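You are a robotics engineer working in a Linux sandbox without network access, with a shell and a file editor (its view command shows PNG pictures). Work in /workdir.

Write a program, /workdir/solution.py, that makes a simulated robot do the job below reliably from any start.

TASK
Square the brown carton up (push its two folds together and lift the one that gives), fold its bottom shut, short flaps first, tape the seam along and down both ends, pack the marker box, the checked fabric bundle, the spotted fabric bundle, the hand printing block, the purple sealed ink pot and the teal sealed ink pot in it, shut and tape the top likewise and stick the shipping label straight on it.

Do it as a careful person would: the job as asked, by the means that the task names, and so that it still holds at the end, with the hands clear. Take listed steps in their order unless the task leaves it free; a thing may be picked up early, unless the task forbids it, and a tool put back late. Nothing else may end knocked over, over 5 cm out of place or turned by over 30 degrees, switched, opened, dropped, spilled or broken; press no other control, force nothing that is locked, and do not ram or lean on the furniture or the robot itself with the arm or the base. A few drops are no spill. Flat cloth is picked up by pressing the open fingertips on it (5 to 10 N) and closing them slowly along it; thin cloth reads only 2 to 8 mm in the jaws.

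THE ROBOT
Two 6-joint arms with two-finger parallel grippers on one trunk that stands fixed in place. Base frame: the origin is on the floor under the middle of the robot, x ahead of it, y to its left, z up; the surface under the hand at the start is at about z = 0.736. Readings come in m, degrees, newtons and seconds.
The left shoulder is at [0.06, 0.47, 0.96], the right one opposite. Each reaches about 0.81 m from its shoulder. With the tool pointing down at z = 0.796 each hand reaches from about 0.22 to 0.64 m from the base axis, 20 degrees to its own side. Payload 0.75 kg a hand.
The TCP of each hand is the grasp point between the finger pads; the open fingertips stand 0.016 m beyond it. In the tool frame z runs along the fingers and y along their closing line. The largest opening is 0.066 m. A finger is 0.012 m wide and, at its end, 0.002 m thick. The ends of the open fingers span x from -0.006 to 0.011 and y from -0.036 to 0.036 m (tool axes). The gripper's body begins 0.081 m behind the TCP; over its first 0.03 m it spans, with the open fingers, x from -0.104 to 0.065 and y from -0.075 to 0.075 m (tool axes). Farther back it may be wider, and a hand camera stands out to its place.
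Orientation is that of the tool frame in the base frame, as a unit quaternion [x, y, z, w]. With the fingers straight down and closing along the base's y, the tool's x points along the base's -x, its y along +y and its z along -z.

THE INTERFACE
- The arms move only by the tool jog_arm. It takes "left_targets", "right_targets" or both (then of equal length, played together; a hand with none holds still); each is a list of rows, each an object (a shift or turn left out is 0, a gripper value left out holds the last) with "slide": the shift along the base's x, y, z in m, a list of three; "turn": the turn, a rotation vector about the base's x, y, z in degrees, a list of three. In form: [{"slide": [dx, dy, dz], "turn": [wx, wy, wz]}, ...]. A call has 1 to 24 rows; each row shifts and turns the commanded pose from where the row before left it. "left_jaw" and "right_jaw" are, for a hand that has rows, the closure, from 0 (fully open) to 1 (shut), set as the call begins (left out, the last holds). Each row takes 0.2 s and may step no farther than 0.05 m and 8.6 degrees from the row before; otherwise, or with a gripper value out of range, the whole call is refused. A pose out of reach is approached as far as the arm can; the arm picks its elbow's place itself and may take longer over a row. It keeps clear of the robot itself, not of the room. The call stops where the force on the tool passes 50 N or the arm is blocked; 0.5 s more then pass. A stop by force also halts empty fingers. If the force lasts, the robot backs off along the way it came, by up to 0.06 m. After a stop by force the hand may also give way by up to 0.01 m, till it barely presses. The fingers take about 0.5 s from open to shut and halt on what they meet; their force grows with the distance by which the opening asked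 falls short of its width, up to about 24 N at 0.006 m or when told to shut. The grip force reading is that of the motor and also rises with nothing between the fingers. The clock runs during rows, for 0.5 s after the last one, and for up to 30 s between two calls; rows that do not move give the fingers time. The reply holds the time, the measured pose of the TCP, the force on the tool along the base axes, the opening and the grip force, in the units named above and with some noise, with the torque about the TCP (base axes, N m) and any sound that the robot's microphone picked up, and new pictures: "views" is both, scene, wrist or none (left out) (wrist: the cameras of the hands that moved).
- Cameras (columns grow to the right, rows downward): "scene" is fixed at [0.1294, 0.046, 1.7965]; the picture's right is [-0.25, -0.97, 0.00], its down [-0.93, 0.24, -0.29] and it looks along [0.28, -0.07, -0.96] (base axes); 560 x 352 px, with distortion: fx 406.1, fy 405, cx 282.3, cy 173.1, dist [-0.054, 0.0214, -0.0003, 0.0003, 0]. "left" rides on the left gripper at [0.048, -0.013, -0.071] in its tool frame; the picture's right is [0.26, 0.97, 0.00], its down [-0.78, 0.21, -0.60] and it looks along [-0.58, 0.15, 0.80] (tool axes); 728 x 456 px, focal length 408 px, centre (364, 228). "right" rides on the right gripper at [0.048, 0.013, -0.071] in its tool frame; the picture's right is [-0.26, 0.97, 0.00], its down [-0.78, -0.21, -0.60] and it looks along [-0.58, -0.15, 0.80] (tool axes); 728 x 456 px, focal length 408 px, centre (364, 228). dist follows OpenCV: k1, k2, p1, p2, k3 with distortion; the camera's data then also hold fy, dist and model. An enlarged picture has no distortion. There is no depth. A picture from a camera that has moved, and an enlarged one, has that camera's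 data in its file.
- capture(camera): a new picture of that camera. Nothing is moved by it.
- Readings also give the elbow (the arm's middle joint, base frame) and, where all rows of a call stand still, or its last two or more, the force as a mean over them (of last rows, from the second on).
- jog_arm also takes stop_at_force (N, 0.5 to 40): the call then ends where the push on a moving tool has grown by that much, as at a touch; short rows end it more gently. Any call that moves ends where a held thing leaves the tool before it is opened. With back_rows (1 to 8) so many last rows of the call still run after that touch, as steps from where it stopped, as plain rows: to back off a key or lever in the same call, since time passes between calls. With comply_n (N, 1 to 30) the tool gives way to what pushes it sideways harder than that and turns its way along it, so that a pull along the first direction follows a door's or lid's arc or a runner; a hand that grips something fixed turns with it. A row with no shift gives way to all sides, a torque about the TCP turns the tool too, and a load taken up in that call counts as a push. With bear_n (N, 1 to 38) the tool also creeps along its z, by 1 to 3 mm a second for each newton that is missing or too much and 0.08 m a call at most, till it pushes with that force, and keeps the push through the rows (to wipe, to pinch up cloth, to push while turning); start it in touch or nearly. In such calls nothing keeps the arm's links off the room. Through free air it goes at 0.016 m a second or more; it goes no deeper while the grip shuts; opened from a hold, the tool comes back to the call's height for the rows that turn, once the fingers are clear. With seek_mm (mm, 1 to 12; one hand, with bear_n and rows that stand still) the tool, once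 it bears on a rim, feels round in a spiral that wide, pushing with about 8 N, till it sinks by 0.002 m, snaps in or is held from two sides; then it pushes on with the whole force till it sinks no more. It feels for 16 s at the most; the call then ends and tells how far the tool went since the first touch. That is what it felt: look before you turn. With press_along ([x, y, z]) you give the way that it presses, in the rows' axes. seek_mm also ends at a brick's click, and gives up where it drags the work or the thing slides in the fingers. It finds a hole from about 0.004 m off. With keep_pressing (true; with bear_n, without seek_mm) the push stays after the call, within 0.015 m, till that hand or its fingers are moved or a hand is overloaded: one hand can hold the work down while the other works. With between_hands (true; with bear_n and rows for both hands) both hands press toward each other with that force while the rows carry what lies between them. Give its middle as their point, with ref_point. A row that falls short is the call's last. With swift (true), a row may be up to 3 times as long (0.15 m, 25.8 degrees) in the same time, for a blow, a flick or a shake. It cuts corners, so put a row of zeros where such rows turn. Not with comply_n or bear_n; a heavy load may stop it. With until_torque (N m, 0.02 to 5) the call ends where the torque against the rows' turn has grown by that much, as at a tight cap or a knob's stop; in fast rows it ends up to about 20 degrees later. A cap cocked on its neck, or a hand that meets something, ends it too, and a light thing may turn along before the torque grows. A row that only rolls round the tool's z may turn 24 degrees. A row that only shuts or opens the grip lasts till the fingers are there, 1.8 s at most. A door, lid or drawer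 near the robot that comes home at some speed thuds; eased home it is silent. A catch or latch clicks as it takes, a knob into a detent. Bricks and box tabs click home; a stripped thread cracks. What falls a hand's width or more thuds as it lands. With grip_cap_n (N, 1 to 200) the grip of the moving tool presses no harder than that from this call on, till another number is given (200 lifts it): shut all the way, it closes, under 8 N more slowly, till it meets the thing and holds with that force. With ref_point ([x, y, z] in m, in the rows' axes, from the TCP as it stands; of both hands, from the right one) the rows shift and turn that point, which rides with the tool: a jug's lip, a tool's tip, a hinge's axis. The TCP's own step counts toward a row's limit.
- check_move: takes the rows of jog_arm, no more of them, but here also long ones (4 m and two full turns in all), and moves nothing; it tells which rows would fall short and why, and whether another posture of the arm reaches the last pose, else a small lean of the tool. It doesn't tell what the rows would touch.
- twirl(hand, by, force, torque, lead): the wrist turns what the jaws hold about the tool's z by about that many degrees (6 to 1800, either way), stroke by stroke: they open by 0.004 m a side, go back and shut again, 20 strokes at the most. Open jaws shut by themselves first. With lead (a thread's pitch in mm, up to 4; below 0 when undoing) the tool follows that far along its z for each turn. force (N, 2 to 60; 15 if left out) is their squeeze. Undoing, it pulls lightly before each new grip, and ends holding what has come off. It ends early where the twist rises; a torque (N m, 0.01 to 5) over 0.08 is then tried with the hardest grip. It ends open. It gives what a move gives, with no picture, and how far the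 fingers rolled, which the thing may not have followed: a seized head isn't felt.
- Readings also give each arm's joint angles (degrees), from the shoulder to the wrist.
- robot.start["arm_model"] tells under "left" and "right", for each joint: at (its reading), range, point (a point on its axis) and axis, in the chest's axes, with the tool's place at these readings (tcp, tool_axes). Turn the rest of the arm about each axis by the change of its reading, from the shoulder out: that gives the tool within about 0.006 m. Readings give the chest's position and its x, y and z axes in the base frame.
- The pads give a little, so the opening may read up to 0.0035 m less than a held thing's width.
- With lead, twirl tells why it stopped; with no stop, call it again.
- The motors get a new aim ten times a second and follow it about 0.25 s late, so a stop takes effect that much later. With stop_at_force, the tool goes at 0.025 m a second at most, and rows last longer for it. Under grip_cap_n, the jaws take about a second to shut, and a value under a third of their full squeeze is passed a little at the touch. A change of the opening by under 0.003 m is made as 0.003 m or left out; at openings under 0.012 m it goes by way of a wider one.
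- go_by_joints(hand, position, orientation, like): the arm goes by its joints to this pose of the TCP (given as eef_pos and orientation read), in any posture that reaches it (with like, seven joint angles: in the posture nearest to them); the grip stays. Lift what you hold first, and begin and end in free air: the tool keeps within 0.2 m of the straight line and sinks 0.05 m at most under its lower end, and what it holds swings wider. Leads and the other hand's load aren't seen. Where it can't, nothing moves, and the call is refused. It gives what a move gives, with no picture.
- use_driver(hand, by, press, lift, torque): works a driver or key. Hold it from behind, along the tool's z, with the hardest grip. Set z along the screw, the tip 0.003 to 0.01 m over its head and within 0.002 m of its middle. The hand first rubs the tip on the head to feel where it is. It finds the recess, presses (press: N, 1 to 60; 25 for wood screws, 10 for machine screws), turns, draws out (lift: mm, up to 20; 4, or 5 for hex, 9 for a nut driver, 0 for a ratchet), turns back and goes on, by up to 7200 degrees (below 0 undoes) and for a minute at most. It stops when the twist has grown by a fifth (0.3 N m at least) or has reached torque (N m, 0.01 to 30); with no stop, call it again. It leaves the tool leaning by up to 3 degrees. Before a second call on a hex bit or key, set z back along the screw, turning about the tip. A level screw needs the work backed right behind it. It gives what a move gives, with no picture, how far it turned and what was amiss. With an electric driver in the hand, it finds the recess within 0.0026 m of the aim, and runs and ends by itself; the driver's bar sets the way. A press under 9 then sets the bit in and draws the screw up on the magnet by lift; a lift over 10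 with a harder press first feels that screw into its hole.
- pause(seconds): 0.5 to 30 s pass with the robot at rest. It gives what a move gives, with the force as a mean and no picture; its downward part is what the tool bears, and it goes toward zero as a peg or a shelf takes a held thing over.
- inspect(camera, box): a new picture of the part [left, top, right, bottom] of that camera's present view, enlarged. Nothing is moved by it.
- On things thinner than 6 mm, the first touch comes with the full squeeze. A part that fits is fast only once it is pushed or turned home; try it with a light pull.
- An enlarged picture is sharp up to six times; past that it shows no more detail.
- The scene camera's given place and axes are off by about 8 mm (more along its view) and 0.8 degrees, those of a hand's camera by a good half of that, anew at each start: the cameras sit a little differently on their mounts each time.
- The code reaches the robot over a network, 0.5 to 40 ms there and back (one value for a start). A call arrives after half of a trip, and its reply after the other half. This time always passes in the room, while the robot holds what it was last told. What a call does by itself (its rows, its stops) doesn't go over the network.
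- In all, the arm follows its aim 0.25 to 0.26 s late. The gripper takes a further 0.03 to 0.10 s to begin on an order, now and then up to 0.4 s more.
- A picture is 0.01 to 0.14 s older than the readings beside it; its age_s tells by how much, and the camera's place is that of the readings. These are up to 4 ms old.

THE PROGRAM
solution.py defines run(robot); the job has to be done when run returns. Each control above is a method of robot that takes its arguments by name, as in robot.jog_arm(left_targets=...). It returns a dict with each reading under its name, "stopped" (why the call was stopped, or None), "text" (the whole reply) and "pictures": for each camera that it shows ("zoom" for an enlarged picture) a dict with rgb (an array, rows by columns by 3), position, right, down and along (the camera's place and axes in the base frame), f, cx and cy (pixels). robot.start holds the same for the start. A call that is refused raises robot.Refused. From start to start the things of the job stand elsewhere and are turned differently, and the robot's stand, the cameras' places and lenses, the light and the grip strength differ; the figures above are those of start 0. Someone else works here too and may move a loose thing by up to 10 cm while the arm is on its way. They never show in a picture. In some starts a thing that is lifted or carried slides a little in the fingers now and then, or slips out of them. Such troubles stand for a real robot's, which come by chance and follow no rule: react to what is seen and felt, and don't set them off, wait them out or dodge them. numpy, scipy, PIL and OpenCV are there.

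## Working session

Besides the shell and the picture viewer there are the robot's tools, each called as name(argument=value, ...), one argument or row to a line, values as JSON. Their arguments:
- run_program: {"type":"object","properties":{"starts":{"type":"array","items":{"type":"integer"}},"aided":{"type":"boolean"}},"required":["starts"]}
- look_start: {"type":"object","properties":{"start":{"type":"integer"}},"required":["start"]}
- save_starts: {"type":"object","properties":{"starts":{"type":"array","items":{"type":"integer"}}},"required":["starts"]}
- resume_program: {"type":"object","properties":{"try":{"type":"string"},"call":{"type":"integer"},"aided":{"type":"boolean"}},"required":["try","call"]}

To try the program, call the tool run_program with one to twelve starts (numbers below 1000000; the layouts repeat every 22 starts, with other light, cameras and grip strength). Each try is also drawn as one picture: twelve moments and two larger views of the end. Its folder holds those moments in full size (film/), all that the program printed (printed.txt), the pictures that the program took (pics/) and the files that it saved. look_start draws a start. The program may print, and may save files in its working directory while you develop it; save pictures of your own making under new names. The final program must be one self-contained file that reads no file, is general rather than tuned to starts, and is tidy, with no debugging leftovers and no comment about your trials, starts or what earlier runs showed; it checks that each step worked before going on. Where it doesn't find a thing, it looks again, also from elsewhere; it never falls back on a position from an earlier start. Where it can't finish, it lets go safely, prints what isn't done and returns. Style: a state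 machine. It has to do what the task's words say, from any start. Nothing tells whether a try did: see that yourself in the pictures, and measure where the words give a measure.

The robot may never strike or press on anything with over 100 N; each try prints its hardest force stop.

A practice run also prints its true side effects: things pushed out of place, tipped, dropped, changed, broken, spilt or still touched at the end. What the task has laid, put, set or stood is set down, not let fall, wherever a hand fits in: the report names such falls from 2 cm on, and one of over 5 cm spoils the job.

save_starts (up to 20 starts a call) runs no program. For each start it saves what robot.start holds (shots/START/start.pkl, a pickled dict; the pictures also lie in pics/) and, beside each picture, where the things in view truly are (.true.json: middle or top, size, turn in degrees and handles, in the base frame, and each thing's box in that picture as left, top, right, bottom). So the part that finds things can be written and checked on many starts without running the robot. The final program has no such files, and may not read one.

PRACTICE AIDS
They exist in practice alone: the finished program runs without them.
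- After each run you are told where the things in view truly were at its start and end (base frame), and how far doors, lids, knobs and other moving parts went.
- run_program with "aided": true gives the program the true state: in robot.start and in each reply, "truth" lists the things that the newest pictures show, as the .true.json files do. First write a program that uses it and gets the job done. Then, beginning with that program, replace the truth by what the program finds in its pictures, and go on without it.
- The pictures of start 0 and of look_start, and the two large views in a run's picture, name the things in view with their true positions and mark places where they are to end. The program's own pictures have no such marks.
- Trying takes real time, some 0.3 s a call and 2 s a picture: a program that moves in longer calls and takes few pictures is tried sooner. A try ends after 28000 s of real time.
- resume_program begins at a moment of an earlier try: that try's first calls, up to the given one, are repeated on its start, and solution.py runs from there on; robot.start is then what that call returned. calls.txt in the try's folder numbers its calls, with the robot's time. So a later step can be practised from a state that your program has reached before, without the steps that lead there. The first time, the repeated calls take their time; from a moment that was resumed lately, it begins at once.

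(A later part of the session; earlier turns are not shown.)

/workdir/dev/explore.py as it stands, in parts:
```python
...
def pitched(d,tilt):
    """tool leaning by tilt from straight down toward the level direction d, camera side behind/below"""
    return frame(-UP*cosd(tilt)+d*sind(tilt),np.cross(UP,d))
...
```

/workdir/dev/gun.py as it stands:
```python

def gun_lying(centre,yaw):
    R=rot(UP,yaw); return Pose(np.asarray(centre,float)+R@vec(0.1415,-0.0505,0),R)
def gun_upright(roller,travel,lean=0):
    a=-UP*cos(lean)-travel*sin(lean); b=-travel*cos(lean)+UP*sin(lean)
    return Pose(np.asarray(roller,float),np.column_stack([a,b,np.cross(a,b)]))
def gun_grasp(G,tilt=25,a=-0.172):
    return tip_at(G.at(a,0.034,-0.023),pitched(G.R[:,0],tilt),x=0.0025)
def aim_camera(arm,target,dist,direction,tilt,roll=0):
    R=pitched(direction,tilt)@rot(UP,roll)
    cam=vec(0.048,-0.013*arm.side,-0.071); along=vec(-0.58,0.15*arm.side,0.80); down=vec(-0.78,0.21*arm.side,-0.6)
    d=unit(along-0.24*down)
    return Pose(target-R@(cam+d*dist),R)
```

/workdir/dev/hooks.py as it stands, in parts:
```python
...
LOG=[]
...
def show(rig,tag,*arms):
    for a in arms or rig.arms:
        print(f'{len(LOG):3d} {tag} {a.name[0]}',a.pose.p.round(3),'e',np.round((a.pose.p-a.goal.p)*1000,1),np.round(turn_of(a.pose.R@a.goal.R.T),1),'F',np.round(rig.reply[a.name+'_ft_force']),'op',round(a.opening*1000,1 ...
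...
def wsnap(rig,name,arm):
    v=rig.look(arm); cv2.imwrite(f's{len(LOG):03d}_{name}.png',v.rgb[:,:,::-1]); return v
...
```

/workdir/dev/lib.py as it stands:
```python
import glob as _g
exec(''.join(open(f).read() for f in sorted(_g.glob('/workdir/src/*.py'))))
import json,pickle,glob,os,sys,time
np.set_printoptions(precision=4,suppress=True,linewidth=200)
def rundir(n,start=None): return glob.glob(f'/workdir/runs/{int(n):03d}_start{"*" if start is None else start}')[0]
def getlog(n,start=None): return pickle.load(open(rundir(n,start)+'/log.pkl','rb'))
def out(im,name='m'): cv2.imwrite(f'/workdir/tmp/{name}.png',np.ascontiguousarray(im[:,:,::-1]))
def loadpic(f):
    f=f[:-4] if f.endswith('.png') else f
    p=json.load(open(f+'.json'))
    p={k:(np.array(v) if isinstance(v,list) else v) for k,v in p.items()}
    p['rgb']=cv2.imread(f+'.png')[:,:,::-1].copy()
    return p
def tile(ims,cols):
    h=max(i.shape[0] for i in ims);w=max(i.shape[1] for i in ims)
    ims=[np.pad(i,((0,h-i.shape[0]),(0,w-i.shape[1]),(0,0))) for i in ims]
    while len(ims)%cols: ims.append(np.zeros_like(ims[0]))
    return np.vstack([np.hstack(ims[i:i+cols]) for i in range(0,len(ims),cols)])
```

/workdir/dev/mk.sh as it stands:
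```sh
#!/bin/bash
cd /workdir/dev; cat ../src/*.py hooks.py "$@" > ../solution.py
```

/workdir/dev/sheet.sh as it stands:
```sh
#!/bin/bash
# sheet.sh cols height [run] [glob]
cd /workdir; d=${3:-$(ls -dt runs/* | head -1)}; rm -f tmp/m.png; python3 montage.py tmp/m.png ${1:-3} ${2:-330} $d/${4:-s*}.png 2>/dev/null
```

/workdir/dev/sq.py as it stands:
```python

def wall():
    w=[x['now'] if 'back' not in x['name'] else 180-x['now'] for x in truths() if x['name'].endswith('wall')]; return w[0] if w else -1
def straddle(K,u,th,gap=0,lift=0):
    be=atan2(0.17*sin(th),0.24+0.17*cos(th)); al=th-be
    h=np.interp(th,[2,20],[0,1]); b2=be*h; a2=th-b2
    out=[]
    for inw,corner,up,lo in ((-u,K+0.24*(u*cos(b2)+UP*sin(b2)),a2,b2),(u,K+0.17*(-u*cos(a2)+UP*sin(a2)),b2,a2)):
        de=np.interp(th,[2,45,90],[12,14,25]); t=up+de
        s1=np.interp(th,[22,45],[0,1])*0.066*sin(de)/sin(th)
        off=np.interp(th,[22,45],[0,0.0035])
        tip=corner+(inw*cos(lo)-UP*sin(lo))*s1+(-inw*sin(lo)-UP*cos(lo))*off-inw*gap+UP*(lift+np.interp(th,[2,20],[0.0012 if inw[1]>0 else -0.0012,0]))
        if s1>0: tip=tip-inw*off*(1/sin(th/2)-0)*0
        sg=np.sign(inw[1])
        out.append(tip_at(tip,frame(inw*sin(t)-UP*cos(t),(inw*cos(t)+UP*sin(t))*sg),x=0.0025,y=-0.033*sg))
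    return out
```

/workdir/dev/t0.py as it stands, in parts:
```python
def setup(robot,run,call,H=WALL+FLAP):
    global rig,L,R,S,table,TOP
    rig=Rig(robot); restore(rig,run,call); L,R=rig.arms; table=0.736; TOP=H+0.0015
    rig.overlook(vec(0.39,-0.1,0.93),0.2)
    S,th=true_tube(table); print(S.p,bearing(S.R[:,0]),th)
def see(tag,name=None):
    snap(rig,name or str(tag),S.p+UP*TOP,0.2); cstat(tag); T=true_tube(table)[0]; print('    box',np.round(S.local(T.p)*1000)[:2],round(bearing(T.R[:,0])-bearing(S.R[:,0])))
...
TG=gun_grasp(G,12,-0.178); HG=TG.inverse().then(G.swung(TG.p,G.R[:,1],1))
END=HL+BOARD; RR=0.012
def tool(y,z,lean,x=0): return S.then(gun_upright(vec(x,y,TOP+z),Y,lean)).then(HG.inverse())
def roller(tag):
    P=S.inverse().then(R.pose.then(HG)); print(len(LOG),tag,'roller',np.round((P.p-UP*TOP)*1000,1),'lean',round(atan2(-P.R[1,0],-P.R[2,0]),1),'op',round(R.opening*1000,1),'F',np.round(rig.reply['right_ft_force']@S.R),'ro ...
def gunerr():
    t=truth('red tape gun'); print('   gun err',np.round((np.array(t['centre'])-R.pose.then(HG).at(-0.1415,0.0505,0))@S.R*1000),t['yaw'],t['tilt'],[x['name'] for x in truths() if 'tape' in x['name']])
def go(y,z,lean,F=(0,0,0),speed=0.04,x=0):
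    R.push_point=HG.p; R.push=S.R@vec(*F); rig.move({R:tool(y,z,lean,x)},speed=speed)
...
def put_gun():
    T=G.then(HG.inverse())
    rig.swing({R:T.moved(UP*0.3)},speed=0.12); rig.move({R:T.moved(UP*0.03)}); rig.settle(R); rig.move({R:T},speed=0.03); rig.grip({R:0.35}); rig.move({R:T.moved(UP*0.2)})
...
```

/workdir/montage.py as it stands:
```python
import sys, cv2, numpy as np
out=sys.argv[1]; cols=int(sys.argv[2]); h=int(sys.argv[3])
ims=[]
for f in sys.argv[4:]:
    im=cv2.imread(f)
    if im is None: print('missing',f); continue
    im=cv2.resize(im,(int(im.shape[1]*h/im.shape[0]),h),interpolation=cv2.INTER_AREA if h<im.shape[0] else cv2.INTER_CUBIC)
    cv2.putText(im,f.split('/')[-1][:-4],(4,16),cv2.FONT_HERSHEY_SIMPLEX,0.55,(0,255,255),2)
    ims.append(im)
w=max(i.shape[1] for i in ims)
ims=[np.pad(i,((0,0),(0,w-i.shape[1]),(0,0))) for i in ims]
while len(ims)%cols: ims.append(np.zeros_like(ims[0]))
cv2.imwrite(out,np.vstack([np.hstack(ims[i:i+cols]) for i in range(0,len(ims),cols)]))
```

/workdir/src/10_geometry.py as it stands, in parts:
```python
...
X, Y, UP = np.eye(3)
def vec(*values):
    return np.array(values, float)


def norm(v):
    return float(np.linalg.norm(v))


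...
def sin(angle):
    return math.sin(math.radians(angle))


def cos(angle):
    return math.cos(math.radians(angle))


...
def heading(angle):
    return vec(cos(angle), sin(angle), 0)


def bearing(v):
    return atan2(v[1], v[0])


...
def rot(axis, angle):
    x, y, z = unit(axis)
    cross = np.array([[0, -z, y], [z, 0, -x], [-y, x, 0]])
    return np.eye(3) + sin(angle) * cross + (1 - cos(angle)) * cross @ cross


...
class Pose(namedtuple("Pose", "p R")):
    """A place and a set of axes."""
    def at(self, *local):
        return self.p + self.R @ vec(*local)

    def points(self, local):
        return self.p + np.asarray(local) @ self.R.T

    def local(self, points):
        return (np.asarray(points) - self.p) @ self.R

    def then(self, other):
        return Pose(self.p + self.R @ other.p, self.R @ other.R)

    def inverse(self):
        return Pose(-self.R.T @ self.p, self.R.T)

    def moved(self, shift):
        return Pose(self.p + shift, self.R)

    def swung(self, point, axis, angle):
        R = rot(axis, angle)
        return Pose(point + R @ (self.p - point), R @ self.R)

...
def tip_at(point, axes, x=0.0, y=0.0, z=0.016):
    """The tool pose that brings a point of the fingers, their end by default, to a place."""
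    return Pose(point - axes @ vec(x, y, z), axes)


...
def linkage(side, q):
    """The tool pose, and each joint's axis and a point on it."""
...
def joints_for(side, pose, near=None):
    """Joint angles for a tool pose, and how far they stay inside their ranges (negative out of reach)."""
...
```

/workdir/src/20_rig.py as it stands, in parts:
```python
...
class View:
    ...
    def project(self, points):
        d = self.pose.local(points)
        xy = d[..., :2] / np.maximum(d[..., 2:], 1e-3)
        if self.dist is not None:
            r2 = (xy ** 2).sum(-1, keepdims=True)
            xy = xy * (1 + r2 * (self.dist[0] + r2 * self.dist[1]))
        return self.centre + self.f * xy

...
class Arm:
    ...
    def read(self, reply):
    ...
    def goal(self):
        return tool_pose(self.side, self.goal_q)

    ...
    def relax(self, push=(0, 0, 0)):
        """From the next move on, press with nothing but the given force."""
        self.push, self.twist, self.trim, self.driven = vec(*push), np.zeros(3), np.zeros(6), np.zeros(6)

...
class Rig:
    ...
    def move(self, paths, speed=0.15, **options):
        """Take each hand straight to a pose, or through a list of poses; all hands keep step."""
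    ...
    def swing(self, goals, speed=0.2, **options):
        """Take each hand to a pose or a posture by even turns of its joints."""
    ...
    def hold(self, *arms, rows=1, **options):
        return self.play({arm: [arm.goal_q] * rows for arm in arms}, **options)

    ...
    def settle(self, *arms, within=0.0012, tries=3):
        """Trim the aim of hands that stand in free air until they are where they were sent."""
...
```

View /workdir/tmp/m.png

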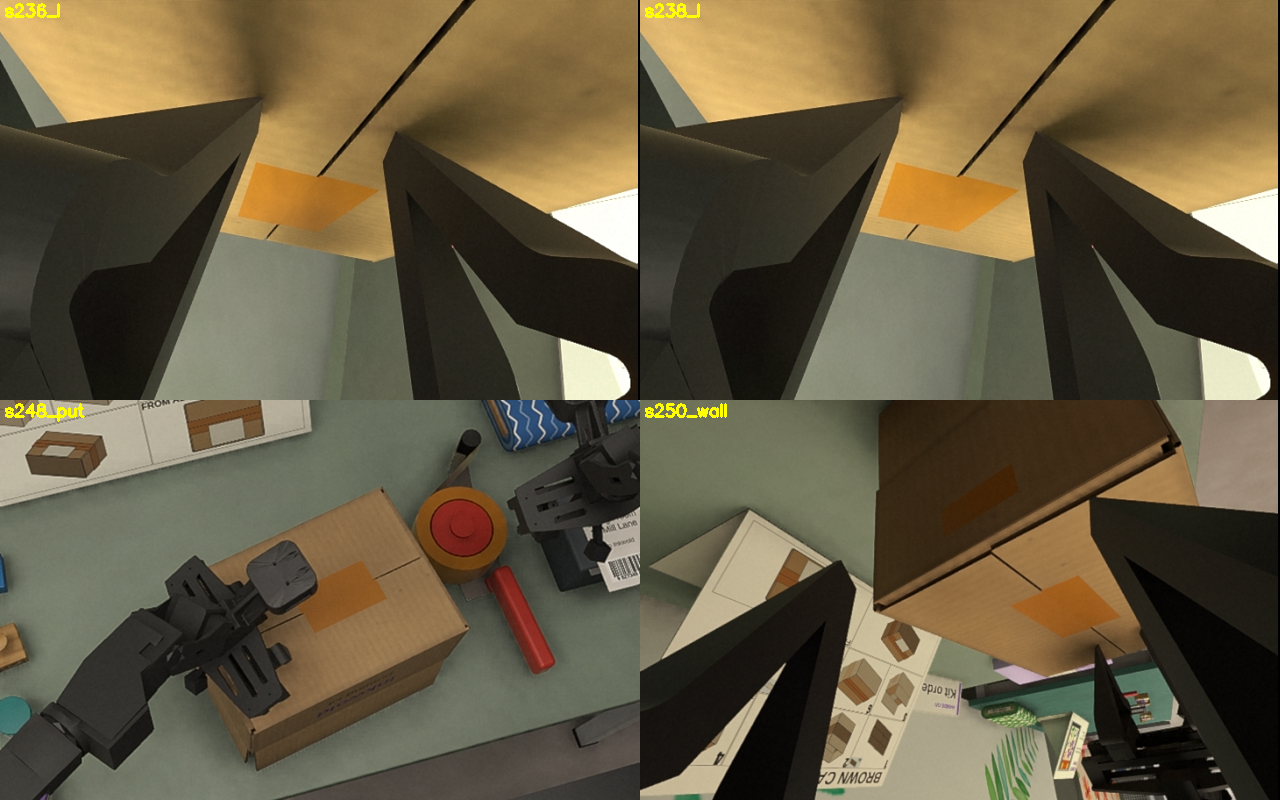

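```bash
cd /workdir/dev; cat > col.py <<'EOF'
exec(open('/workdir/dev/lib.py').read()); exec(open('/workdir/dev/gun.py').read())
def seg(a,b,r,n): return [np.r_[np.array(a)*(1-s)+np.array(b)*s,r] for s in np.linspace(0,1,n)]
def hand_spheres(op=0.0):
    s=[]
    for sg in (1,-1):
        for z,r in ((0.01,0.005),(-0.005,0.008),(-0.025,0.012),(-0.05,0.017),(-0.07,0.02)): s.append([0.002,sg*(op/2+r*0.6),z,r])
    s+=seg((0,-0.06,-0.097),(0,0.06,-0.097),0.022,6)+seg((0,0,-0.12),(0,0,-0.2),0.034,4)
    s+=seg((-0.03,0,-0.125),(-0.06,0,-0.115),0.018,2)+[[-0.08,0,-0.105,0.03],[0.05,0,-0.08,0.018]]
    return np.array(s)
def arm_spheres(side,q,op=0.0):
    tool,axes,pts=linkage(side,q); h=hand_spheres(op)
    el,wr=pts[2],pts[3]
    return np.vstack([np.c_[tool.points(h[:,:3]),h[:,3]],seg(pts[1],el,0.035,6),seg(el,el+0.6*(wr-el),0.025,6),seg(el+0.65*(wr-el),wr,0.04,4)])
GS=np.array(seg((0,0,-0.015),(0,0,0.015),0.014,3)+seg((-0.03,0.01,0),(-0.06,0.03,0),0.028,2)+[[-0.1045+0.03*cos(a),0.059+0.03*sin(a),0,0.034] for a in range(0,360,45)]+seg((-0.17,0.034,0),(-0.28,0.034,0),0.02,7))
def gun_spheres(G): return np.c_[G.points(GS[:,:3]),GS[:,3]]
def gap(A,B): return (np.linalg.norm(A[:,None,:3]-B[None,:,:3],axis=2)-A[:,None,3]-B[None,:,3]).min()
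def box_gap(A,S,lo,hi):
    p=S.local(A[:,:3]); d=np.maximum(np.array(lo)-p,p-np.array(hi))
    return (np.linalg.norm(np.maximum(d,0),axis=1)+np.minimum(d.max(1),0)-A[:,3]).min()
EOF
cat > t.py <<'EOF'
exec(open('col.py').read())
G=gun_lying((0.459,-0.341,0.765),4); T=gun_grasp(G,12,-0.178); HG=T.inverse().then(G.swung(T.p,G.R[:,1],4))
for c,yaw in (((0.406,-0.112),11),((0.39,-0.09),13),((0.39,-0.06),16),((0.38,-0.05),18),((0.40,-0.04),22)):
  S=Pose(vec(*c,0.736),rot(UP,yaw))
  for H in (0.188,0.106):
    obs=[];ms=[]
    for y,z,lean in ((-0.136,-0.04,-5),(-0.136,0.02,0),(0,0.012,0),(0.06,0.012,0),(0.11,0.012,5),(0.14,0.02,22),(0.136,-0.045,25)):
        U=S.then(gun_upright(vec(0,y,H+z),Y,lean)); q,m=joints_for(-1,U.then(HG.inverse())); obs+=[arm_spheres(-1,q,0.022),gun_spheres(U)]; ms.append((round(m),round(q[4])))
    obs=np.vstack(obs); best=[]
    for y in (0.0,0.03,0.06,0.09):
     for d in range(-160,-89,10):
      for lean in (30,45,60,70):
       for roll in (-90,-60,-30,0,30,60,90):
        P=S.then(tip_at(vec(0.068,y,H),pitched(heading(d),lean)@rot(UP,roll)))
        q,m=joints_for(1,P)
        if m<12: continue
        A=arm_spheres(1,q); g=min(gap(A[10:],obs),box_gap(A[10:],S,(-.088,-.124,0),(.088,.124,H))+0.015)
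        best.append((round(g*1000),y,d,lean,roll,round(m),q.round()))
    best.sort(key=lambda b:-b[0]); print(c,yaw,H,ms[0],ms[1],ms[-2:]); [print('    ',*b) for b in best[:2]]
EOF
python3 t.py
```

```text
(0.406, -0.112) 11 0.188 (43, 25) (53, 26) [(32, 73), (29, 71)]
     43 0.09 -130 60 0 13 [ 33.  57.  42.  61.  82. -95.]
     38 0.09 -130 60 -90 13 [33. 57. 42. 61. 82. -5.]
(0.406, -0.112) 11 0.106 (30, 38) (43, 31) [(31, 69), (24, 69)]
     37 0.09 -120 70 0 12 [  32.   58.   63.   78.   69. -116.]
     34 0.09 -120 70 -60 12 [ 32.  58.  63.  78.  69. -56.]
(0.39, -0.09) 13 0.188 (44, 26) (54, 28) [(25, 74), (27, 72)]
     55 0.09 -140 60 0 14 [  32.   56.   44.   60.   89. -100.]
     53 0.09 -130 70 0 21 [  31.   49.   63.   73.   79. -110.]
(0.39, -0.09) 13 0.106 (33, 39) (44, 32) [(28, 70), (22, 70)]
     53 0.09 -130 70 0 12 [  31.   58.   63.   74.   77. -118.]
     48 0.09 -130 70 -90 12 [ 31.  58.  63.  74.  77. -28.]
(0.39, -0.06) 16 0.188 (48, 26) (58, 27) [(10, 74), (22, 71)]
     68 0.09 -140 70 0 20 [  28.   50.   61.   69.   88. -112.]
     66 0.09 -150 60 -90 14 [ 30.  56.  43.  58.  97. -15.]
(0.39, -0.06) 16 0.106 (33, 38) (48, 31) [(24, 69), (18, 69)]
     55 0.09 -140 60 0 16 [  30.   54.   63.   61.   80. -116.]
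     53 0.09 -140 60 90 16 [ 30.  54.  63.  61.  80. 154.]
(0.38, -0.05) 18 0.188 (49, 25) (59, 27) [(11, 73), (22, 71)]
     76 0.09 -150 70 90 18 [ 28.  52.  56.  66.  96. 157.]
     73 0.09 -150 70 0 18 [  28.   52.   56.   66.   96. -113.]
(0.38, -0.05) 18 0.106 (32, 37) (49, 31) [(24, 69), (18, 68)]
     68 0.09 -150 60 90 14 [ 30.  56.  59.  58.  87. 152.]
     68 0.09 -140 70 0 16 [  27.   54.   71.   71.   82. -125.]
(0.4, -0.04) 22 0.188 (41, 19) (64, 18) [(15, 68), (24, 65)]
     76 0.09 -160 60 90 13 [ 29.  56.  43.  57. 102. 162.]
     76 0.09 -150 70 90 19 [ 26.  50.  60.  67.  93. 156.]
(0.4, -0.04) 22 0.106 (21, 33) (45, 24) [(25, 63), (20, 63)]
     68 0.09 -150 60 90 15 [ 28.  55.  62.  59.  85. 152.]
     68 0.09 -140 70 0 18 [  26.   52.   74.   72.   80. -126.]
```

```bash
cd /workdir/dev; sed -i 's/^END=HL+BOARD/HG=HG.then(Pose(vec(-0.004,0,-0.008),np.eye(3)))\nEND=HL+BOARD/' t0.py; cat > t2.py <<'EOF'

def ripped(): return 'rip' in (rig.reply.get('heard') or '')
def main(robot):
    setup(robot,54,190)
    Y0=-END-RR
    go(Y0-0.008,-0.038,-8); rig.settle(R); roller('near')
    for z in (-0.038,-0.014):
        for f in (0,1.5,2.5,3.5,4.5,5.5):
            go(Y0,z,-8,(0,f,0)); roller(f'z {z} f {f}')
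            if ripped(): break
    go(Y0-0.002,0.018,-5); roller('over'); go(-0.108,0.018,-5); roller('over')
    for y in (-0.108,-0.084):
        for f in (0,2,4,6,8):
            go(y,RR,-5,(0,0,-f)); roller(f'y {y} f {f}')
            if ripped(): break
    for y in np.arange(-0.078,0.02,0.006): go(y,RR,-8,(0,0,-5)); roller('y')
    see('half'); wsnap(rig,'l',L)
    L.relax(); rig.move({L:L.goal.moved(UP*0.01)},speed=0.03); see('lift'); rig.move({L:L.goal.moved(S.R@vec(0,0.1,0.05))}); see('away')
EOF
./mk.sh sq.py b0.py f0.py gun.py t0.py t2.py
```

```text
(no output)
```

resume_program(
  try="054_start0",
  call=190,
  aided=true,
)

```text
start 0: the program ran to its end; ended at 274 s after 47 calls; force stops 0; side effects: kit gun is still touched; picture: runs/058_start0/film.png
truly, at the start (base frame, m): brown carton middle [0.433, 0.046, 0.738], turned -90.0 degrees; marker box middle [0.609, 0.271, 0.746], turned -94.0 degrees; brown carton inside top [0.388, 0.047, 0.824], turned -90.0 degrees; checked fabric bundle middle [0.354, 0.337, 0.752], turned -85.0 degrees; spotted fabric bundle middle [0.499, 0.336, 0.752], turned -85.0 degrees; hand printing block middle [0.509, 0.236, 0.757], turned -82.0 degrees; sealed ink pot middle [0.329, 0.237, 0.756], turned -70.0 degrees; sealed ink pot middle [0.419, 0.237, 0.756], turned -70.0 degrees; shipping label middle [0.425, -0.494, 0.811], turned -90.0 degrees; brown carton back bottom flap middle [0.338, -0.123, 0.747], turned to 0.0 degrees (shut 90.0, open 0.0); brown carton front bottom flap middle [0.339, 0.047, 0.738], turned to 0.0 degrees (shut 90.0, open 0.0); brown carton left bottom flap middle [0.343, 0.082, 0.744], turned to 0.0 degrees (shut 90.0, open 0.0); brown carton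 back wall middle [0.432, -0.123, 0.747], turned to 178.0 degrees (shut 90.0, open 0.0); tissue paper pack middle [0.555, 0.531, 0.751], turned -88.0 degrees; brown carton left wall middle [0.433, 0.082, 0.744], turned to 2.0 degrees (shut 90.0, open 0.0); brown carton back top flap middle [0.526, -0.124, 0.747], turned to 0.0 degrees (shut 90.0, open 0.0)
truly, at the end (base frame, m): brown carton middle [0.316, -0.131, 0.872], turned -79.0 degrees; marker box middle [0.609, 0.271, 0.746], turned -94.0 degrees; brown carton inside top [0.401, -0.114, 0.917], turned -79.0 degrees; checked fabric bundle middle [0.354, 0.337, 0.752], turned -85.0 degrees; spotted fabric bundle middle [0.499, 0.336, 0.752], turned -85.0 degrees; hand printing block middle [0.509, 0.236, 0.757], turned -82.0 degrees; sealed ink pot middle [0.329, 0.237, 0.756], turned -70.0 degrees; sealed ink pot middle [0.419, 0.237, 0.756], turned -70.0 degrees; shipping label middle [0.425, -0.494, 0.811], turned -90.0 degrees; red tape gun middle [0.416, -0.165, 1.07], turned 91.0 degrees; brown carton left bottom flap middle [0.387, -0.036, 0.919], turned to 90.0 degrees (shut 90.0, open 0.0); brown carton left wall middle [0.378, 0.007, 0.872], turned to 90.7 degrees (shut 90.0, open 0.0); brown carton back bottom flap middle [0.444, -0.104, 0.923], turned to 90.3 degrees (shut 90.0, open 0.0); brown carton front bottom flap middle [0.358, -0.123, 0.923], turned to 90.3 degrees (shut 90.0, open 0.0); brown carton left top flap middle [0.378, 0.008, 0.782], turned to -1.3 degrees (shut 90.0, open 0.0); brown carton front top flap middle [0.314, -0.131, 0.778], turned to -2.3 degrees (shut 90.0, open 0.0)
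truly, parts that move: brown carton back bottom flap turns from 90 (shut) to 0 (open) degrees: 0 at the start, 0 to 90.3 on the way, 90.3 at the end; brown carton front bottom flap turns from 90 (shut) to 0 (open) degrees: 0 at the start, 0 to 90.3 on the way, 90.3 at the end; brown carton left bottom flap turns from 90 (shut) to 0 (open) degrees: 0 at the start, 0 to 90 on the way, 90 at the end; brown carton back wall turns from 90 (shut) to 0 (open) degrees: 178 at the start, 89.2 to 178 on the way, 89.3 at the end; brown carton left wall turns from 90 (shut) to 0 (open) degrees: 2 at the start, 2 to 90.8 on the way, 90.7 at the end; brown carton back top flap turns from 90 (shut) to 0 (open) degrees: 0 at the start, 0 to 0 on the way, 0 at the end; brown carton right bottom flap turns from 90 (shut) to 0 (open) degrees: 90 at the start, 90 to 90 on the way, 90 at the end; brown carton left top flap turns from 90 (shut) to 0 (open) degrees: -1.3 at the start, -1.3 to -1.3 on the way, -1.3 at the end
-0.3 -131.4  -12.9] lean -8.2 op 21.9 F [ 1.  0. -8.] roll Nm 0.59 rip
207 over roller [   0.3 -135.8   16.3] lean -5.3 op 21.9 F [  4.   0. -10.] roll Nm -0.32 
208 over roller [   1.6 -107.7   20.6] lean -5.4 op 21.9 F [-6. -6. -6.] roll Nm -0.07 
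209 y -0.108 f 0 roller [   2.3 -108.5   16.2] lean -5.2 op 21.9 F [ 1. -1.  1.] roll Nm 0.06 
210 y -0.108 f 2 roller [   2.1 -108.6   12.8] lean -4.9 op 21.9 F [ 1. -1.  1.] roll Nm -0.08 
211 y -0.108 f 4 roller [   2.3 -108.8   12.6] lean -4.8 op 21.9 F [1. 1. 5.] roll Nm -0.21 rip
212 y -0.084 f 0 roller [  2.  -83.8  13.9] lean -5.2 op 21.9 F [-7. -7. -7.] roll Nm -0.01 
213 y -0.084 f 2 roller [  2.3 -84.8  13.5] lean -4.8 op 21.9 F [-3. -2. -2.] roll Nm -0.07 
214 y -0.084 f 4 roller [  2.2 -85.2  12.4] lean -4.7 op 21.9 F [-4. -3. -2.] roll Nm -0.16 rip
215 y roller [  2.6 -80.2  12.6] lean -7.4 op 21.9 F [7. 4. 1.] roll Nm -0.12 
216 y roller [  2.3 -76.1  12.4] lean -7.6 op 21.9 F [-5. -6. -0.] roll Nm -0.23 rip
217 y roller [  1.8 -68.7  12.5] lean -7.9 op 21.9 F [-5. -6. -0.] roll Nm -0.19 
218 y roller [  1.6 -62.   12.5] lean -7.9 op 21.9 F [-6. -7. -1.] roll Nm -0.28 
219 y roller [  2.  -57.4  12.2] lean -7.9 op 21.9 F [-5. -5. -2.] roll Nm -0.28 rip
220 y roller [  3.2 -51.2  12.3] lean -7.9 op 21.9 F [-6. -6. -1.] roll Nm -0.31 
221 y roller [  4.  -44.9  12.3] lean -8.0 op 21.9 F [-5. -7. -2.] roll Nm -0.31 
222 y roller [  3.5 -38.1  12.4] lean -7.9 op 21.9 F [-6. -6. -1.] roll Nm -0.28 rip
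223 y roller [  4.1 -33.7  12.4] lean -7.9 op 21.9 F [-6. -7. -1.] roll Nm -0.30 
224 y roller [  2.7 -26.8  12.3] lean -7.9 op 21.9 F [-5. -7. -1.] roll Nm -0.30 
225 y roller [  4.4 -21.2  12.4] lean -7.9 op 21.9 F [-5. -8.  2.] roll Nm -0.36 
226 y roller [  3.8 -14.6  12.1] lean -7.8 op 21.9 F [-5. -8. -1.] roll Nm -0.27 rip
227 y roller [ 4.1 -9.  12.5] lean -7.9 op 21.9 F [-5. -7. -1.] roll Nm -0.30 
228 y roller [ 3.8 -2.8 12.4] lean -7.9 op 21.9 F [-5. -7. -1.] roll Nm -0.28 
229 y roller [ 3.7  3.  12.2] lean -7.9 op 21.9 F [-6. -8. -2.] roll Nm -0.32 rip
230 y roller [ 4.2  8.7 12.3] lean -7.9 op 21.9 F [-5. -7. -1.] roll Nm -0.32 
231 y roller [ 3.8 15.2 12.4] lean -7.9 op 21.9 F [-5. -8. -1.] roll Nm -0.31 
232 half th 90.7 [0.321, -0.13, 0.872] -79.0 90 lb=90 fb=90 bb=90 rb=90 lt=-1
    box [ 0. -0.] 0
235 lift th 90.7 [0.316, -0.131, 0.872] -79.0 90 lb=90 fb=90 bb=90 rb=90
    box [-5. -0.] 0
237 away th 90.7 [0.316, -0.131, 0.872] -79.0 90 lb=90 bb=90 fb=90 rb=90 lt=-1
    box [-5. -0.] 0
```

```bash
cd /workdir/dev; ./sheet.sh 4 250
```

```text
(no output)
```

View /workdir/tmp/m.png

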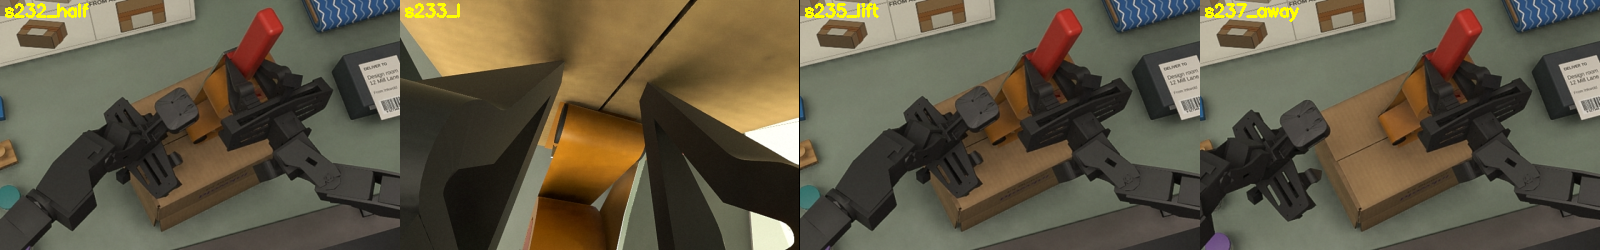

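```bash
cd /workdir; head -14 runs/058_start0/printed.txt
```

```text
[ 0.4059 -0.1123  0.736 ] 11.0 90.8
196 near roller [  -0.3 -141.6  -37.8] lean -8.3 op 21.9 F [-6. -1. -4.] roll Nm -0.01 
197 z -0.038 f 0 roller [  -0.9 -136.4  -37.3] lean -7.9 op 21.9 F [-8. -5. -5.] roll Nm 0.13 
198 z -0.038 f 1.5 roller [   0.7 -134.5  -36.5] lean -8.0 op 21.9 F [-8. -3. -3.] roll Nm 0.23 
199 z -0.038 f 2.5 roller [   0.3 -134.4  -36.9] lean -8.1 op 21.9 F [-8. -7. -3.] roll Nm 0.43 
200 z -0.038 f 3.5 roller [   0.3 -134.3  -36.6] lean -8.0 op 21.9 F [-9. -4. -4.] roll Nm 0.61 
201 z -0.038 f 4.5 roller [  -0.  -132.6  -36.1] lean -8.5 op 21.9 F [-6. -4. -3.] roll Nm 0.69 rip
202 z -0.014 f 0 roller [  -1.1 -133.3  -15. ] lean -8.1 op 21.9 F [  1.   3. -11.] roll Nm -0.13 
203 z -0.014 f 1.5 roller [  -1.  -133.1  -14.3] lean -8.3 op 21.9 F [ 2. -2. -9.] roll Nm 0.23 
204 z -0.014 f 2.5 roller [  -0.9 -133.3  -14.2] lean -8.2 op 21.9 F [  3.   0. -10.] roll Nm 0.39 
205 z -0.014 f 3.5 roller [   0.3 -133.2  -13.1] lean -8.1 op 21.9 F [ 2.  0. -7.] roll Nm 0.53 
206 z -0.014 f 4.5 roller [  -0.3 -131.4  -12.9] lean -8.2 op 21.9 F [ 1.  0. -8.] roll Nm 0.59 rip
207 over roller [   0.3 -135.8   16.3] lean -5.3 op 21.9 F [  4.   0. -10.] roll Nm -0.32 
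208 over roller [   1.6 -107.7   20.6] lean -5.4 op 21.9 F [-6. -6. -6.] roll Nm -0.07 
```

```bash
cd /workdir/dev; cat > t3.py <<'EOF'

def ripped(): return 'rip' in (rig.reply.get('heard') or '')
def main(robot):
    setup(robot,58,237)
    P=S.then(tip_at(vec(0.066,0.088,TOP+0.005),pitched(heading(-128),63),x=0.0025)); print(joints_for(1,P))
    L.push_point=vec(0,0,0.016)
    rig.swing({L:P.moved(S.R@vec(0,0.05,0.04))},jaws={L:1}); rig.move({L:P.moved(UP*0.01)},speed=0.08); rig.settle(L); rig.move({L:P},speed=0.03); L.relax(-UP*14); rig.hold(L,rows=2); show(rig,'hold',L)
    for y in (0.03,0.05,0.07,0.09,0.11): go(y,RR,-8,(0,0,-5.5)); roller('y')
    see('end')
    Y1=END+RR
    go(0.115,0.02,0); go(Y1+0.004,0.02,25); roller('over'); go(Y1+0.003,-0.011,25); roller('down')
    for z in (-0.011,-0.02,-0.03,-0.04,-0.05,-0.06,-0.07):
        lean=np.interp(-z,[0.03,0.07],[25,40])
        for f in (4,5):
            go(Y1,z,lean,(0,-f,0)); roller(f'z {z} f {f}')
            if ripped(): break
    see('far'); gunerr()
EOF
./mk.sh sq.py b0.py f0.py gun.py t0.py t3.py
```

```text
(no output)
```

resume_program(
  try="058_start0",
  call=237,
  aided=true,
)

```text
start 0: the program ran to its end; ended at 302 s after 29 calls; force stops 0; side effects: kit carton back bottom is still touched; kit gun is still touched; picture: runs/059_start0/film.png
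truly, at the start (base frame, m): brown carton middle [0.433, 0.046, 0.738], turned -90.0 degrees; marker box middle [0.609, 0.271, 0.746], turned -94.0 degrees; brown carton inside top [0.388, 0.047, 0.824], turned -90.0 degrees; checked fabric bundle middle [0.354, 0.337, 0.752], turned -85.0 degrees; spotted fabric bundle middle [0.499, 0.336, 0.752], turned -85.0 degrees; hand printing block middle [0.509, 0.236, 0.757], turned -82.0 degrees; sealed ink pot middle [0.329, 0.237, 0.756], turned -70.0 degrees; sealed ink pot middle [0.419, 0.237, 0.756], turned -70.0 degrees; shipping label middle [0.425, -0.494, 0.811], turned -90.0 degrees; brown carton back bottom flap middle [0.338, -0.123, 0.747], turned to 0.0 degrees (shut 90.0, open 0.0); brown carton front bottom flap middle [0.339, 0.047, 0.738], turned to 0.0 degrees (shut 90.0, open 0.0); brown carton left bottom flap middle [0.343, 0.082, 0.744], turned to 0.0 degrees (shut 90.0, open 0.0); brown carton back wall middle [0.432, -0.123, 0.747], turned to 178.0 degrees (shut 90.0, open 0.0); tissue paper pack middle [0.555, 0.531, 0.751], turned -88.0 degrees; brown carton left wall middle [0.433, 0.082, 0.744], turned to 2.0 degrees (shut 90.0, open 0.0); brown carton back top flap middle [0.526, -0.124, 0.747], turned to 0.0 degrees (shut 90.0, open 0.0)
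truly, at the end (base frame, m): brown carton middle [0.311, -0.132, 0.872], turned -79.0 degrees; marker box middle [0.609, 0.271, 0.746], turned -94.0 degrees; brown carton inside top [0.396, -0.115, 0.917], turned -79.0 degrees; checked fabric bundle middle [0.354, 0.337, 0.752], turned -85.0 degrees; spotted fabric bundle middle [0.499, 0.336, 0.752], turned -85.0 degrees; hand printing block middle [0.509, 0.236, 0.757], turned -82.0 degrees; sealed ink pot middle [0.329, 0.237, 0.756], turned -70.0 degrees; sealed ink pot middle [0.419, 0.237, 0.756], turned -70.0 degrees; shipping label middle [0.425, -0.494, 0.811], turned -90.0 degrees; red tape gun middle [0.365, 0.072, 1.001], turned -80.0 degrees; brown carton left bottom flap middle [0.381, -0.037, 0.919], turned to 90.0 degrees (shut 90.0, open 0.0); brown carton back bottom flap middle [0.438, -0.105, 0.923], turned to 90.2 degrees (shut 90.0, open 0.0); brown carton left wall middle [0.373, 0.005, 0.872], turned to 90.7 degrees (shut 90.0, open 0.0); brown carton back wall middle [0.481, -0.097, 0.872], turned to 89.3 degrees (shut 90.0, open 0.0); brown carton front bottom flap middle [0.353, -0.124, 0.923], turned to 90.2 degrees (shut 90.0, open 0.0); brown carton left top flap middle [0.372, 0.006, 0.782], turned to -1.3 degrees (shut 90.0, open 0.0)
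truly, parts that move: brown carton back bottom flap turns from 90 (shut) to 0 (open) degrees: 0 at the start, 0 to 90.3 on the way, 90.2 at the end; brown carton front bottom flap turns from 90 (shut) to 0 (open) degrees: 0 at the start, 0 to 90.3 on the way, 90.2 at the end; brown carton left bottom flap turns from 90 (shut) to 0 (open) degrees: 0 at the start, 0 to 90 on the way, 90 at the end; brown carton back wall turns from 90 (shut) to 0 (open) degrees: 178 at the start, 89.3 to 178 on the way, 89.3 at the end; brown carton left wall turns from 90 (shut) to 0 (open) degrees: 2 at the start, 2 to 90.8 on the way, 90.7 at the end; brown carton back top flap turns from 90 (shut) to 0 (open) degrees: 0 at the start, 0 to 0 on the way, 0 at the end; brown carton right bottom flap turns from 90 (shut) to 0 (open) degrees: 90 at the start, 90 to 90 on the way, 90 at the end; brown carton left top flap turns from 90 (shut) to 0 (open) degrees: -1.3 at the start, -1.3 to -1.3 on the way, -1.3 at the end
[ 0.401  -0.1134  0.736 ] 11.0 90.7
(array([ 33.4474,  53.3575,  48.5209,  64.4276,  78.9681, -97.818 ]), 16.642522109299122)
247 hold l [ 0.456 -0.003  0.941] e [ 1.3 -0.5  2.2] [-0.4 -0.5 -0. ] F [ 9. -5. 16.] op 0.0
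248 y roller [ 3.5 26.8 12.3] lean -8.1 op 21.9 F [-4. -8.  0.] roll Nm -0.29 rip
249 y roller [ 3.8 48.4 12.2] lean -8.2 op 21.9 F [-4. -9. -0.] roll Nm -0.32 rip
250 y roller [ 3.3 67.3 12.1] lean -8.0 op 21.9 F [-4. -9.  1.] roll Nm -0.26 rip
251 y roller [ 4.4 88.1 11.8] lean -8.2 op 21.9 F [-4. -9.  1.] roll Nm -0.34 rip
252 y roller [  4.5 108.   12.1] lean -8.1 op 21.9 F [-5. -9. -1.] roll Nm -0.30 rip
253 end th 90.7 [0.315, -0.131, 0.872] -79.0 90 lb=90 bb=90 fb=90 lt=-1
    box [-1.  0.] 0
255 over roller [  2.9 141.6  21.5] lean 23.6 op 21.9 F [ -7. -18.  -8.] roll Nm -0.10 
256 down roller [  3.8 142.3  -8. ] lean 23.5 op 21.9 F [1. 2. 1.] roll Nm -0.01 
257 z -0.011 f 4 roller [  3.9 133.7 -12. ] lean 25.4 op 22.1 F [ 9. 24. -4.] roll Nm -0.45 rip
258 z -0.02 f 4 roller [  3.7 131.9 -17.1] lean 25.7 op 22.1 F [0. 5. 0.] roll Nm -0.32 
259 z -0.02 f 5 roller [  5.5 130.1 -17.3] lean 26.0 op 22.3 F [-1.  2. -1.] roll Nm -0.49 
260 z -0.03 f 4 roller [  8.3 128.2 -19. ] lean 26.8 op 22.4 F [1. 8. 5.] roll Nm -0.15 snap, rip, snap, rip, snap, rip, snap, rip
261 z -0.04 f 4 roller [  9.4 127.9 -19.5] lean 30.4 op 22.4 F [ -6. -11.   3.] roll Nm -0.18 rip, snap
262 z -0.05 f 4 roller [  9.6 129.1 -23.7] lean 34.5 op 22.3 F [-5. -9.  6.] roll Nm -0.02 rip, snap
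263 z -0.06 f 4 roller [  9.  133.5 -30. ] lean 37.9 op 21.9 F [-4. -6.  7.] roll Nm -0.02 rip, snap
264 z -0.07 f 4 roller [  7.1 134.7 -35.7] lean 42.2 op 21.9 F [ -5. -11.   0.] roll Nm 0.21 
265 z -0.07 f 5 roller [  5.  133.7 -64.4] lean 40.8 op 21.9 F [ 3. 15. -0.] roll Nm -0.45 
266 far th 90.7 [0.311, -0.132, 0.872] -79.0 90 lb=90 bb=90 fb=90 lt=-1
    box [-5. -0.] 0
   gun err [-3.  1.  1.] -80.0 89 ['red tape gun']
```

```bash
cd /workdir/dev; ./sheet.sh 2 400
```

```text
(no output)
```

View /workdir/tmp/m.png

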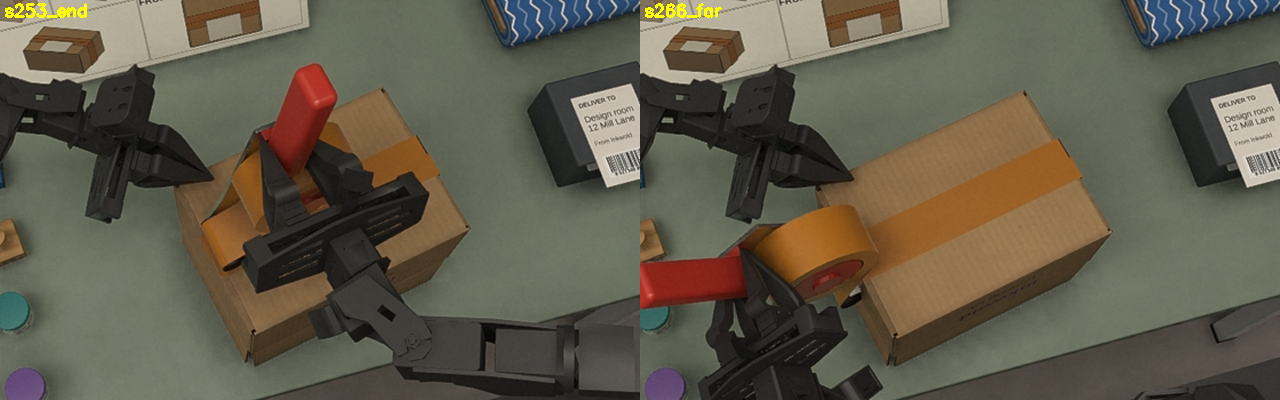

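```bash
cd /workdir/dev; cat >> t0.py <<'EOF'
def rectify(v,o,u,w,name,W=0.2,Hh=0.13):
    a,b=np.meshgrid(np.arange(-W/2,W/2,0.0004),np.arange(-0.01,Hh,0.0004)); px=v.project(o+a[...,None]*u+b[...,None]*w).astype(np.float32)
    im=cv2.remap(v.rgb,px[...,0],px[...,1],cv2.INTER_LINEAR); im=(255*(im/255.)**0.6).astype(np.uint8)
    for k in range(0,13): im[25+25*k,:30 if k%2==0 else 15]=255
    cv2.imwrite(f's{len(LOG):03d}_{name}.png',im[:,:,::-1])
EOF
cat > t3.py <<'EOF'

def main(robot):
    setup(robot,59,266)
    go(END+RR+0.01,-0.06,40); go(END+RR+0.01,0.03,30); go(0.05,0.12,0,speed=0.1); go(-0.1,0.12,0,speed=0.1); roller('away')
    L.relax(); rig.move({L:L.goal.moved(S.R@vec(0,0.05,0.05))})
    put_gun()
    P=aim_camera(L,S.at(0,END,TOP-0.04),0.22,heading(bearing(-S.R[:,1])+5),25); rig.swing({L:P},jaws={L:0}); v=wsnap(rig,'lw',L); rectify(v,S.at(0,END,TOP),S.R[:,0],-UP,'lwr')
    P=aim_camera(R,S.at(0,-END,TOP-0.03),0.2,heading(bearing(S.R[:,1])-25),25); rig.swing({R:P},jaws={R:0}); v=wsnap(rig,'rw',R); rectify(v,S.at(0,-END,TOP),S.R[:,0],-UP,'rwr')
    see('done')
EOF
./mk.sh sq.py b0.py f0.py gun.py t0.py t3.py
```

```text
(no output)
```

resume_program(
  try="059_start0",
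  call=266,
  aided=true,
)

```text
start 0: the program crashed; ended at 310 s after 9 calls; force stops 4, the hardest at 50 N; side effects: kit gun is still touched; picture: runs/060_start0/film.png
truly, at the start (base frame, m): brown carton middle [0.433, 0.046, 0.738], turned -90.0 degrees; marker box middle [0.609, 0.271, 0.746], turned -94.0 degrees; brown carton inside top [0.388, 0.047, 0.824], turned -90.0 degrees; checked fabric bundle middle [0.354, 0.337, 0.752], turned -85.0 degrees; spotted fabric bundle middle [0.499, 0.336, 0.752], turned -85.0 degrees; hand printing block middle [0.509, 0.236, 0.757], turned -82.0 degrees; sealed ink pot middle [0.329, 0.237, 0.756], turned -70.0 degrees; sealed ink pot middle [0.419, 0.237, 0.756], turned -70.0 degrees; shipping label middle [0.425, -0.494, 0.811], turned -90.0 degrees; brown carton back bottom flap middle [0.338, -0.123, 0.747], turned to 0.0 degrees (shut 90.0, open 0.0); brown carton front bottom flap middle [0.339, 0.047, 0.738], turned to 0.0 degrees (shut 90.0, open 0.0); brown carton left bottom flap middle [0.343, 0.082, 0.744], turned to 0.0 degrees (shut 90.0, open 0.0); brown carton back wall middle [0.432, -0.123, 0.747], turned to 178.0 degrees (shut 90.0, open 0.0); tissue paper pack middle [0.555, 0.531, 0.751], turned -88.0 degrees; brown carton left wall middle [0.433, 0.082, 0.744], turned to 2.0 degrees (shut 90.0, open 0.0); brown carton back top flap middle [0.526, -0.124, 0.747], turned to 0.0 degrees (shut 90.0, open 0.0)
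truly, at the end (base frame, m): brown carton middle [0.322, -0.182, 0.872], turned -81.0 degrees; marker box middle [0.609, 0.271, 0.746], turned -94.0 degrees; brown carton inside top [0.407, -0.169, 0.917], turned -81.0 degrees; checked fabric bundle middle [0.354, 0.337, 0.752], turned -85.0 degrees; spotted fabric bundle middle [0.499, 0.336, 0.752], turned -85.0 degrees; hand printing block middle [0.509, 0.236, 0.757], turned -82.0 degrees; sealed ink pot middle [0.329, 0.237, 0.756], turned -70.0 degrees; sealed ink pot middle [0.419, 0.237, 0.756], turned -70.0 degrees; shipping label middle [0.425, -0.494, 0.811], turned -90.0 degrees; red tape gun middle [0.374, 0.041, 0.909], turned -100.0 degrees; brown carton left wall middle [0.389, -0.048, 0.872], turned to 90.7 degrees (shut 90.0, open 0.0); brown carton left bottom flap middle [0.396, -0.09, 0.919], turned to 89.9 degrees (shut 90.0, open 0.0); brown carton left top flap middle [0.389, -0.047, 0.782], turned to -1.3 degrees (shut 90.0, open 0.0); brown carton back bottom flap middle [0.45, -0.16, 0.923], turned to 90.2 degrees (shut 90.0, open 0.0); brown carton back wall middle [0.493, -0.154, 0.872], turned to 89.3 degrees (shut 90.0, open 0.0); brown carton front bottom flap middle [0.364, -0.176, 0.923], turned to 90.2 degrees (shut 90.0, open 0.0)
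truly, parts that move: brown carton back bottom flap turns from 90 (shut) to 0 (open) degrees: 0 at the start, 0 to 90.3 on the way, 90.2 at the end; brown carton front bottom flap turns from 90 (shut) to 0 (open) degrees: 0 at the start, 0 to 90.3 on the way, 90.2 at the end; brown carton left bottom flap turns from 90 (shut) to 0 (open) degrees: 0 at the start, 0 to 90 on the way, 89.9 at the end; brown carton back wall turns from 90 (shut) to 0 (open) degrees: 178 at the start, 89.3 to 178 on the way, 89.3 at the end; brown carton left wall turns from 90 (shut) to 0 (open) degrees: 2 at the start, 2 to 90.7 on the way, 90.7 at the end; brown carton back top flap turns from 90 (shut) to 0 (open) degrees: 0 at the start, 0 to 0 on the way, 0 at the end; brown carton left top flap turns from 90 (shut) to 0 (open) degrees: -1.3 at the start, -1.3 to -1.3 on the way, -1.3 at the end
[ 0.396  -0.1144  0.736 ] 11.0 90.7
271 STOPPED stopped in row 4 (right hand): the force on the tool passed its limit at 50 N (the readings are from after the stop); the commanded pose is now the me
272 STOPPED stopped in row 3 (right hand): the force on the tool passed its limit at 50 N (the readings are from after the stop); the commanded pose is now the me
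273 STOPPED stopped in row 3 (right hand): the force on the tool passed its limit at 50 N (the readings are from after the stop); the commanded pose is now the me
273 away roller [ -11.2  130.2 -140. ] lean 38.9 op 21.9 F [ -4. -13.  -2.] roll Nm 0.00 
275 STOPPED stopped in row 4 (right hand): the force on the tool passed its limit at 50 N (the readings are from after the stop); the commanded pose is now the me
Traceback (most recent call last):
  File "solution.py", line 661, in run
    try: main(robot)
         ~~~~^^^^^^^
  File "solution.py", line 804, in main
    put_gun()
    ~~~~~~~^^
  File "solution.py", line 791, in put_gun
    rig.swing({R:T.moved(UP*0.3)},speed=0.12); rig.move({R:T.moved(UP*0.03)}); rig.settle(R); rig.move({R:T},speed=0.03); rig.grip({R:0.35}); rig.move({R:T.moved(UP*0.2)})
                                               ~~~~~~~~^^^^^^^^^^^^^^^^^^^^^^
  File "solution.py", line 402, in move
    raise Trouble(f"the {arm.name} hand cannot reach {np.round(pose.p, 2)}")
<run_path>.Trouble: the right hand cannot reach [ 0.41 -0.21  0.84]
```

```bash
cd /workdir/dev; ./sheet.sh 3 330
```

```text
missing runs/060_start0/s*.png
```

View /workdir/tmp/m.png

```text
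The path /workdir/tmp/m.png does not exist. Please provide a valid path.
```

```bash
cd /workdir/dev; cat > t.py <<'EOF'
exec(open('lib.py').read())
log=getlog(60)
for e in log[253:257]+log[268:275]:
    if e['name']!='jog_arm' or 'right_targets' not in e['kw']: continue
    print(e['n'],e['q']['right'].round(),'goal',e['goal']['right'].round(),e['r']['right_ft_force'],len(e['kw']['right_targets']),e['r']['stopped'] and e['r']['stopped'][80:])
EOF
python3 t.py
```

```text
254 [ 71.  13.  90. -82.  57. -80.] goal [ 72.  14.  90. -83.  59. -81.] [-3.7, -11.9, -6.4] 5 None
255 [  77.   37.   53.  -76.   71. -116.] goal [  78.   37.   54.  -78.   73. -118.] [-3.4, -18.8, -8.4] 13 None
256 [  77.   37.   59.  -78.   70. -111.] goal [  78.   37.   59.  -80.   72. -112.] [0.4, 2.2, 0.6] 4 None
257 [  77.   37.   60.  -78.   70. -112.] goal [  78.   37.   61.  -80.   71. -112.] [4.1, 25.4, -4.3] 1 None
270 [  80.   57.   37.  -79.   76. -127.] goal [  81.   56.   38.  -81.   78. -128.] [-4.0, -24.2, -4.2] 2 None
271 [  80.   56.   40.  -79.   75. -125.] goal [  79.   44.   41.  -77.   76. -129.] [-1.7, -8.9, -2.7] 14 he readings are from after the stop); the commanded pose is now the measured one
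272 [  80.   56.   46.  -79.   74. -119.] goal [  67.    0.   89.  -74.   57. -100.] [-2.2, -15.1, -4.2] 15 he readings are from after the stop); the commanded pose is now the measured one
273 [  80.   55.   53.  -79.   73. -114.] goal [  48.  -20.  110.  -69.   39. -107.] [-1.6, -13.5, -2.5] 22 he readings are from after the stop); the commanded pose is now the measured one
275 [  77.   55.   54.  -74.   74. -107.] goal [18. -4. 94. -3. 77. 15.] [-4.5, -17.6, -2.7] 20 he readings are from after the stop); the commanded pose is now the measured one
```

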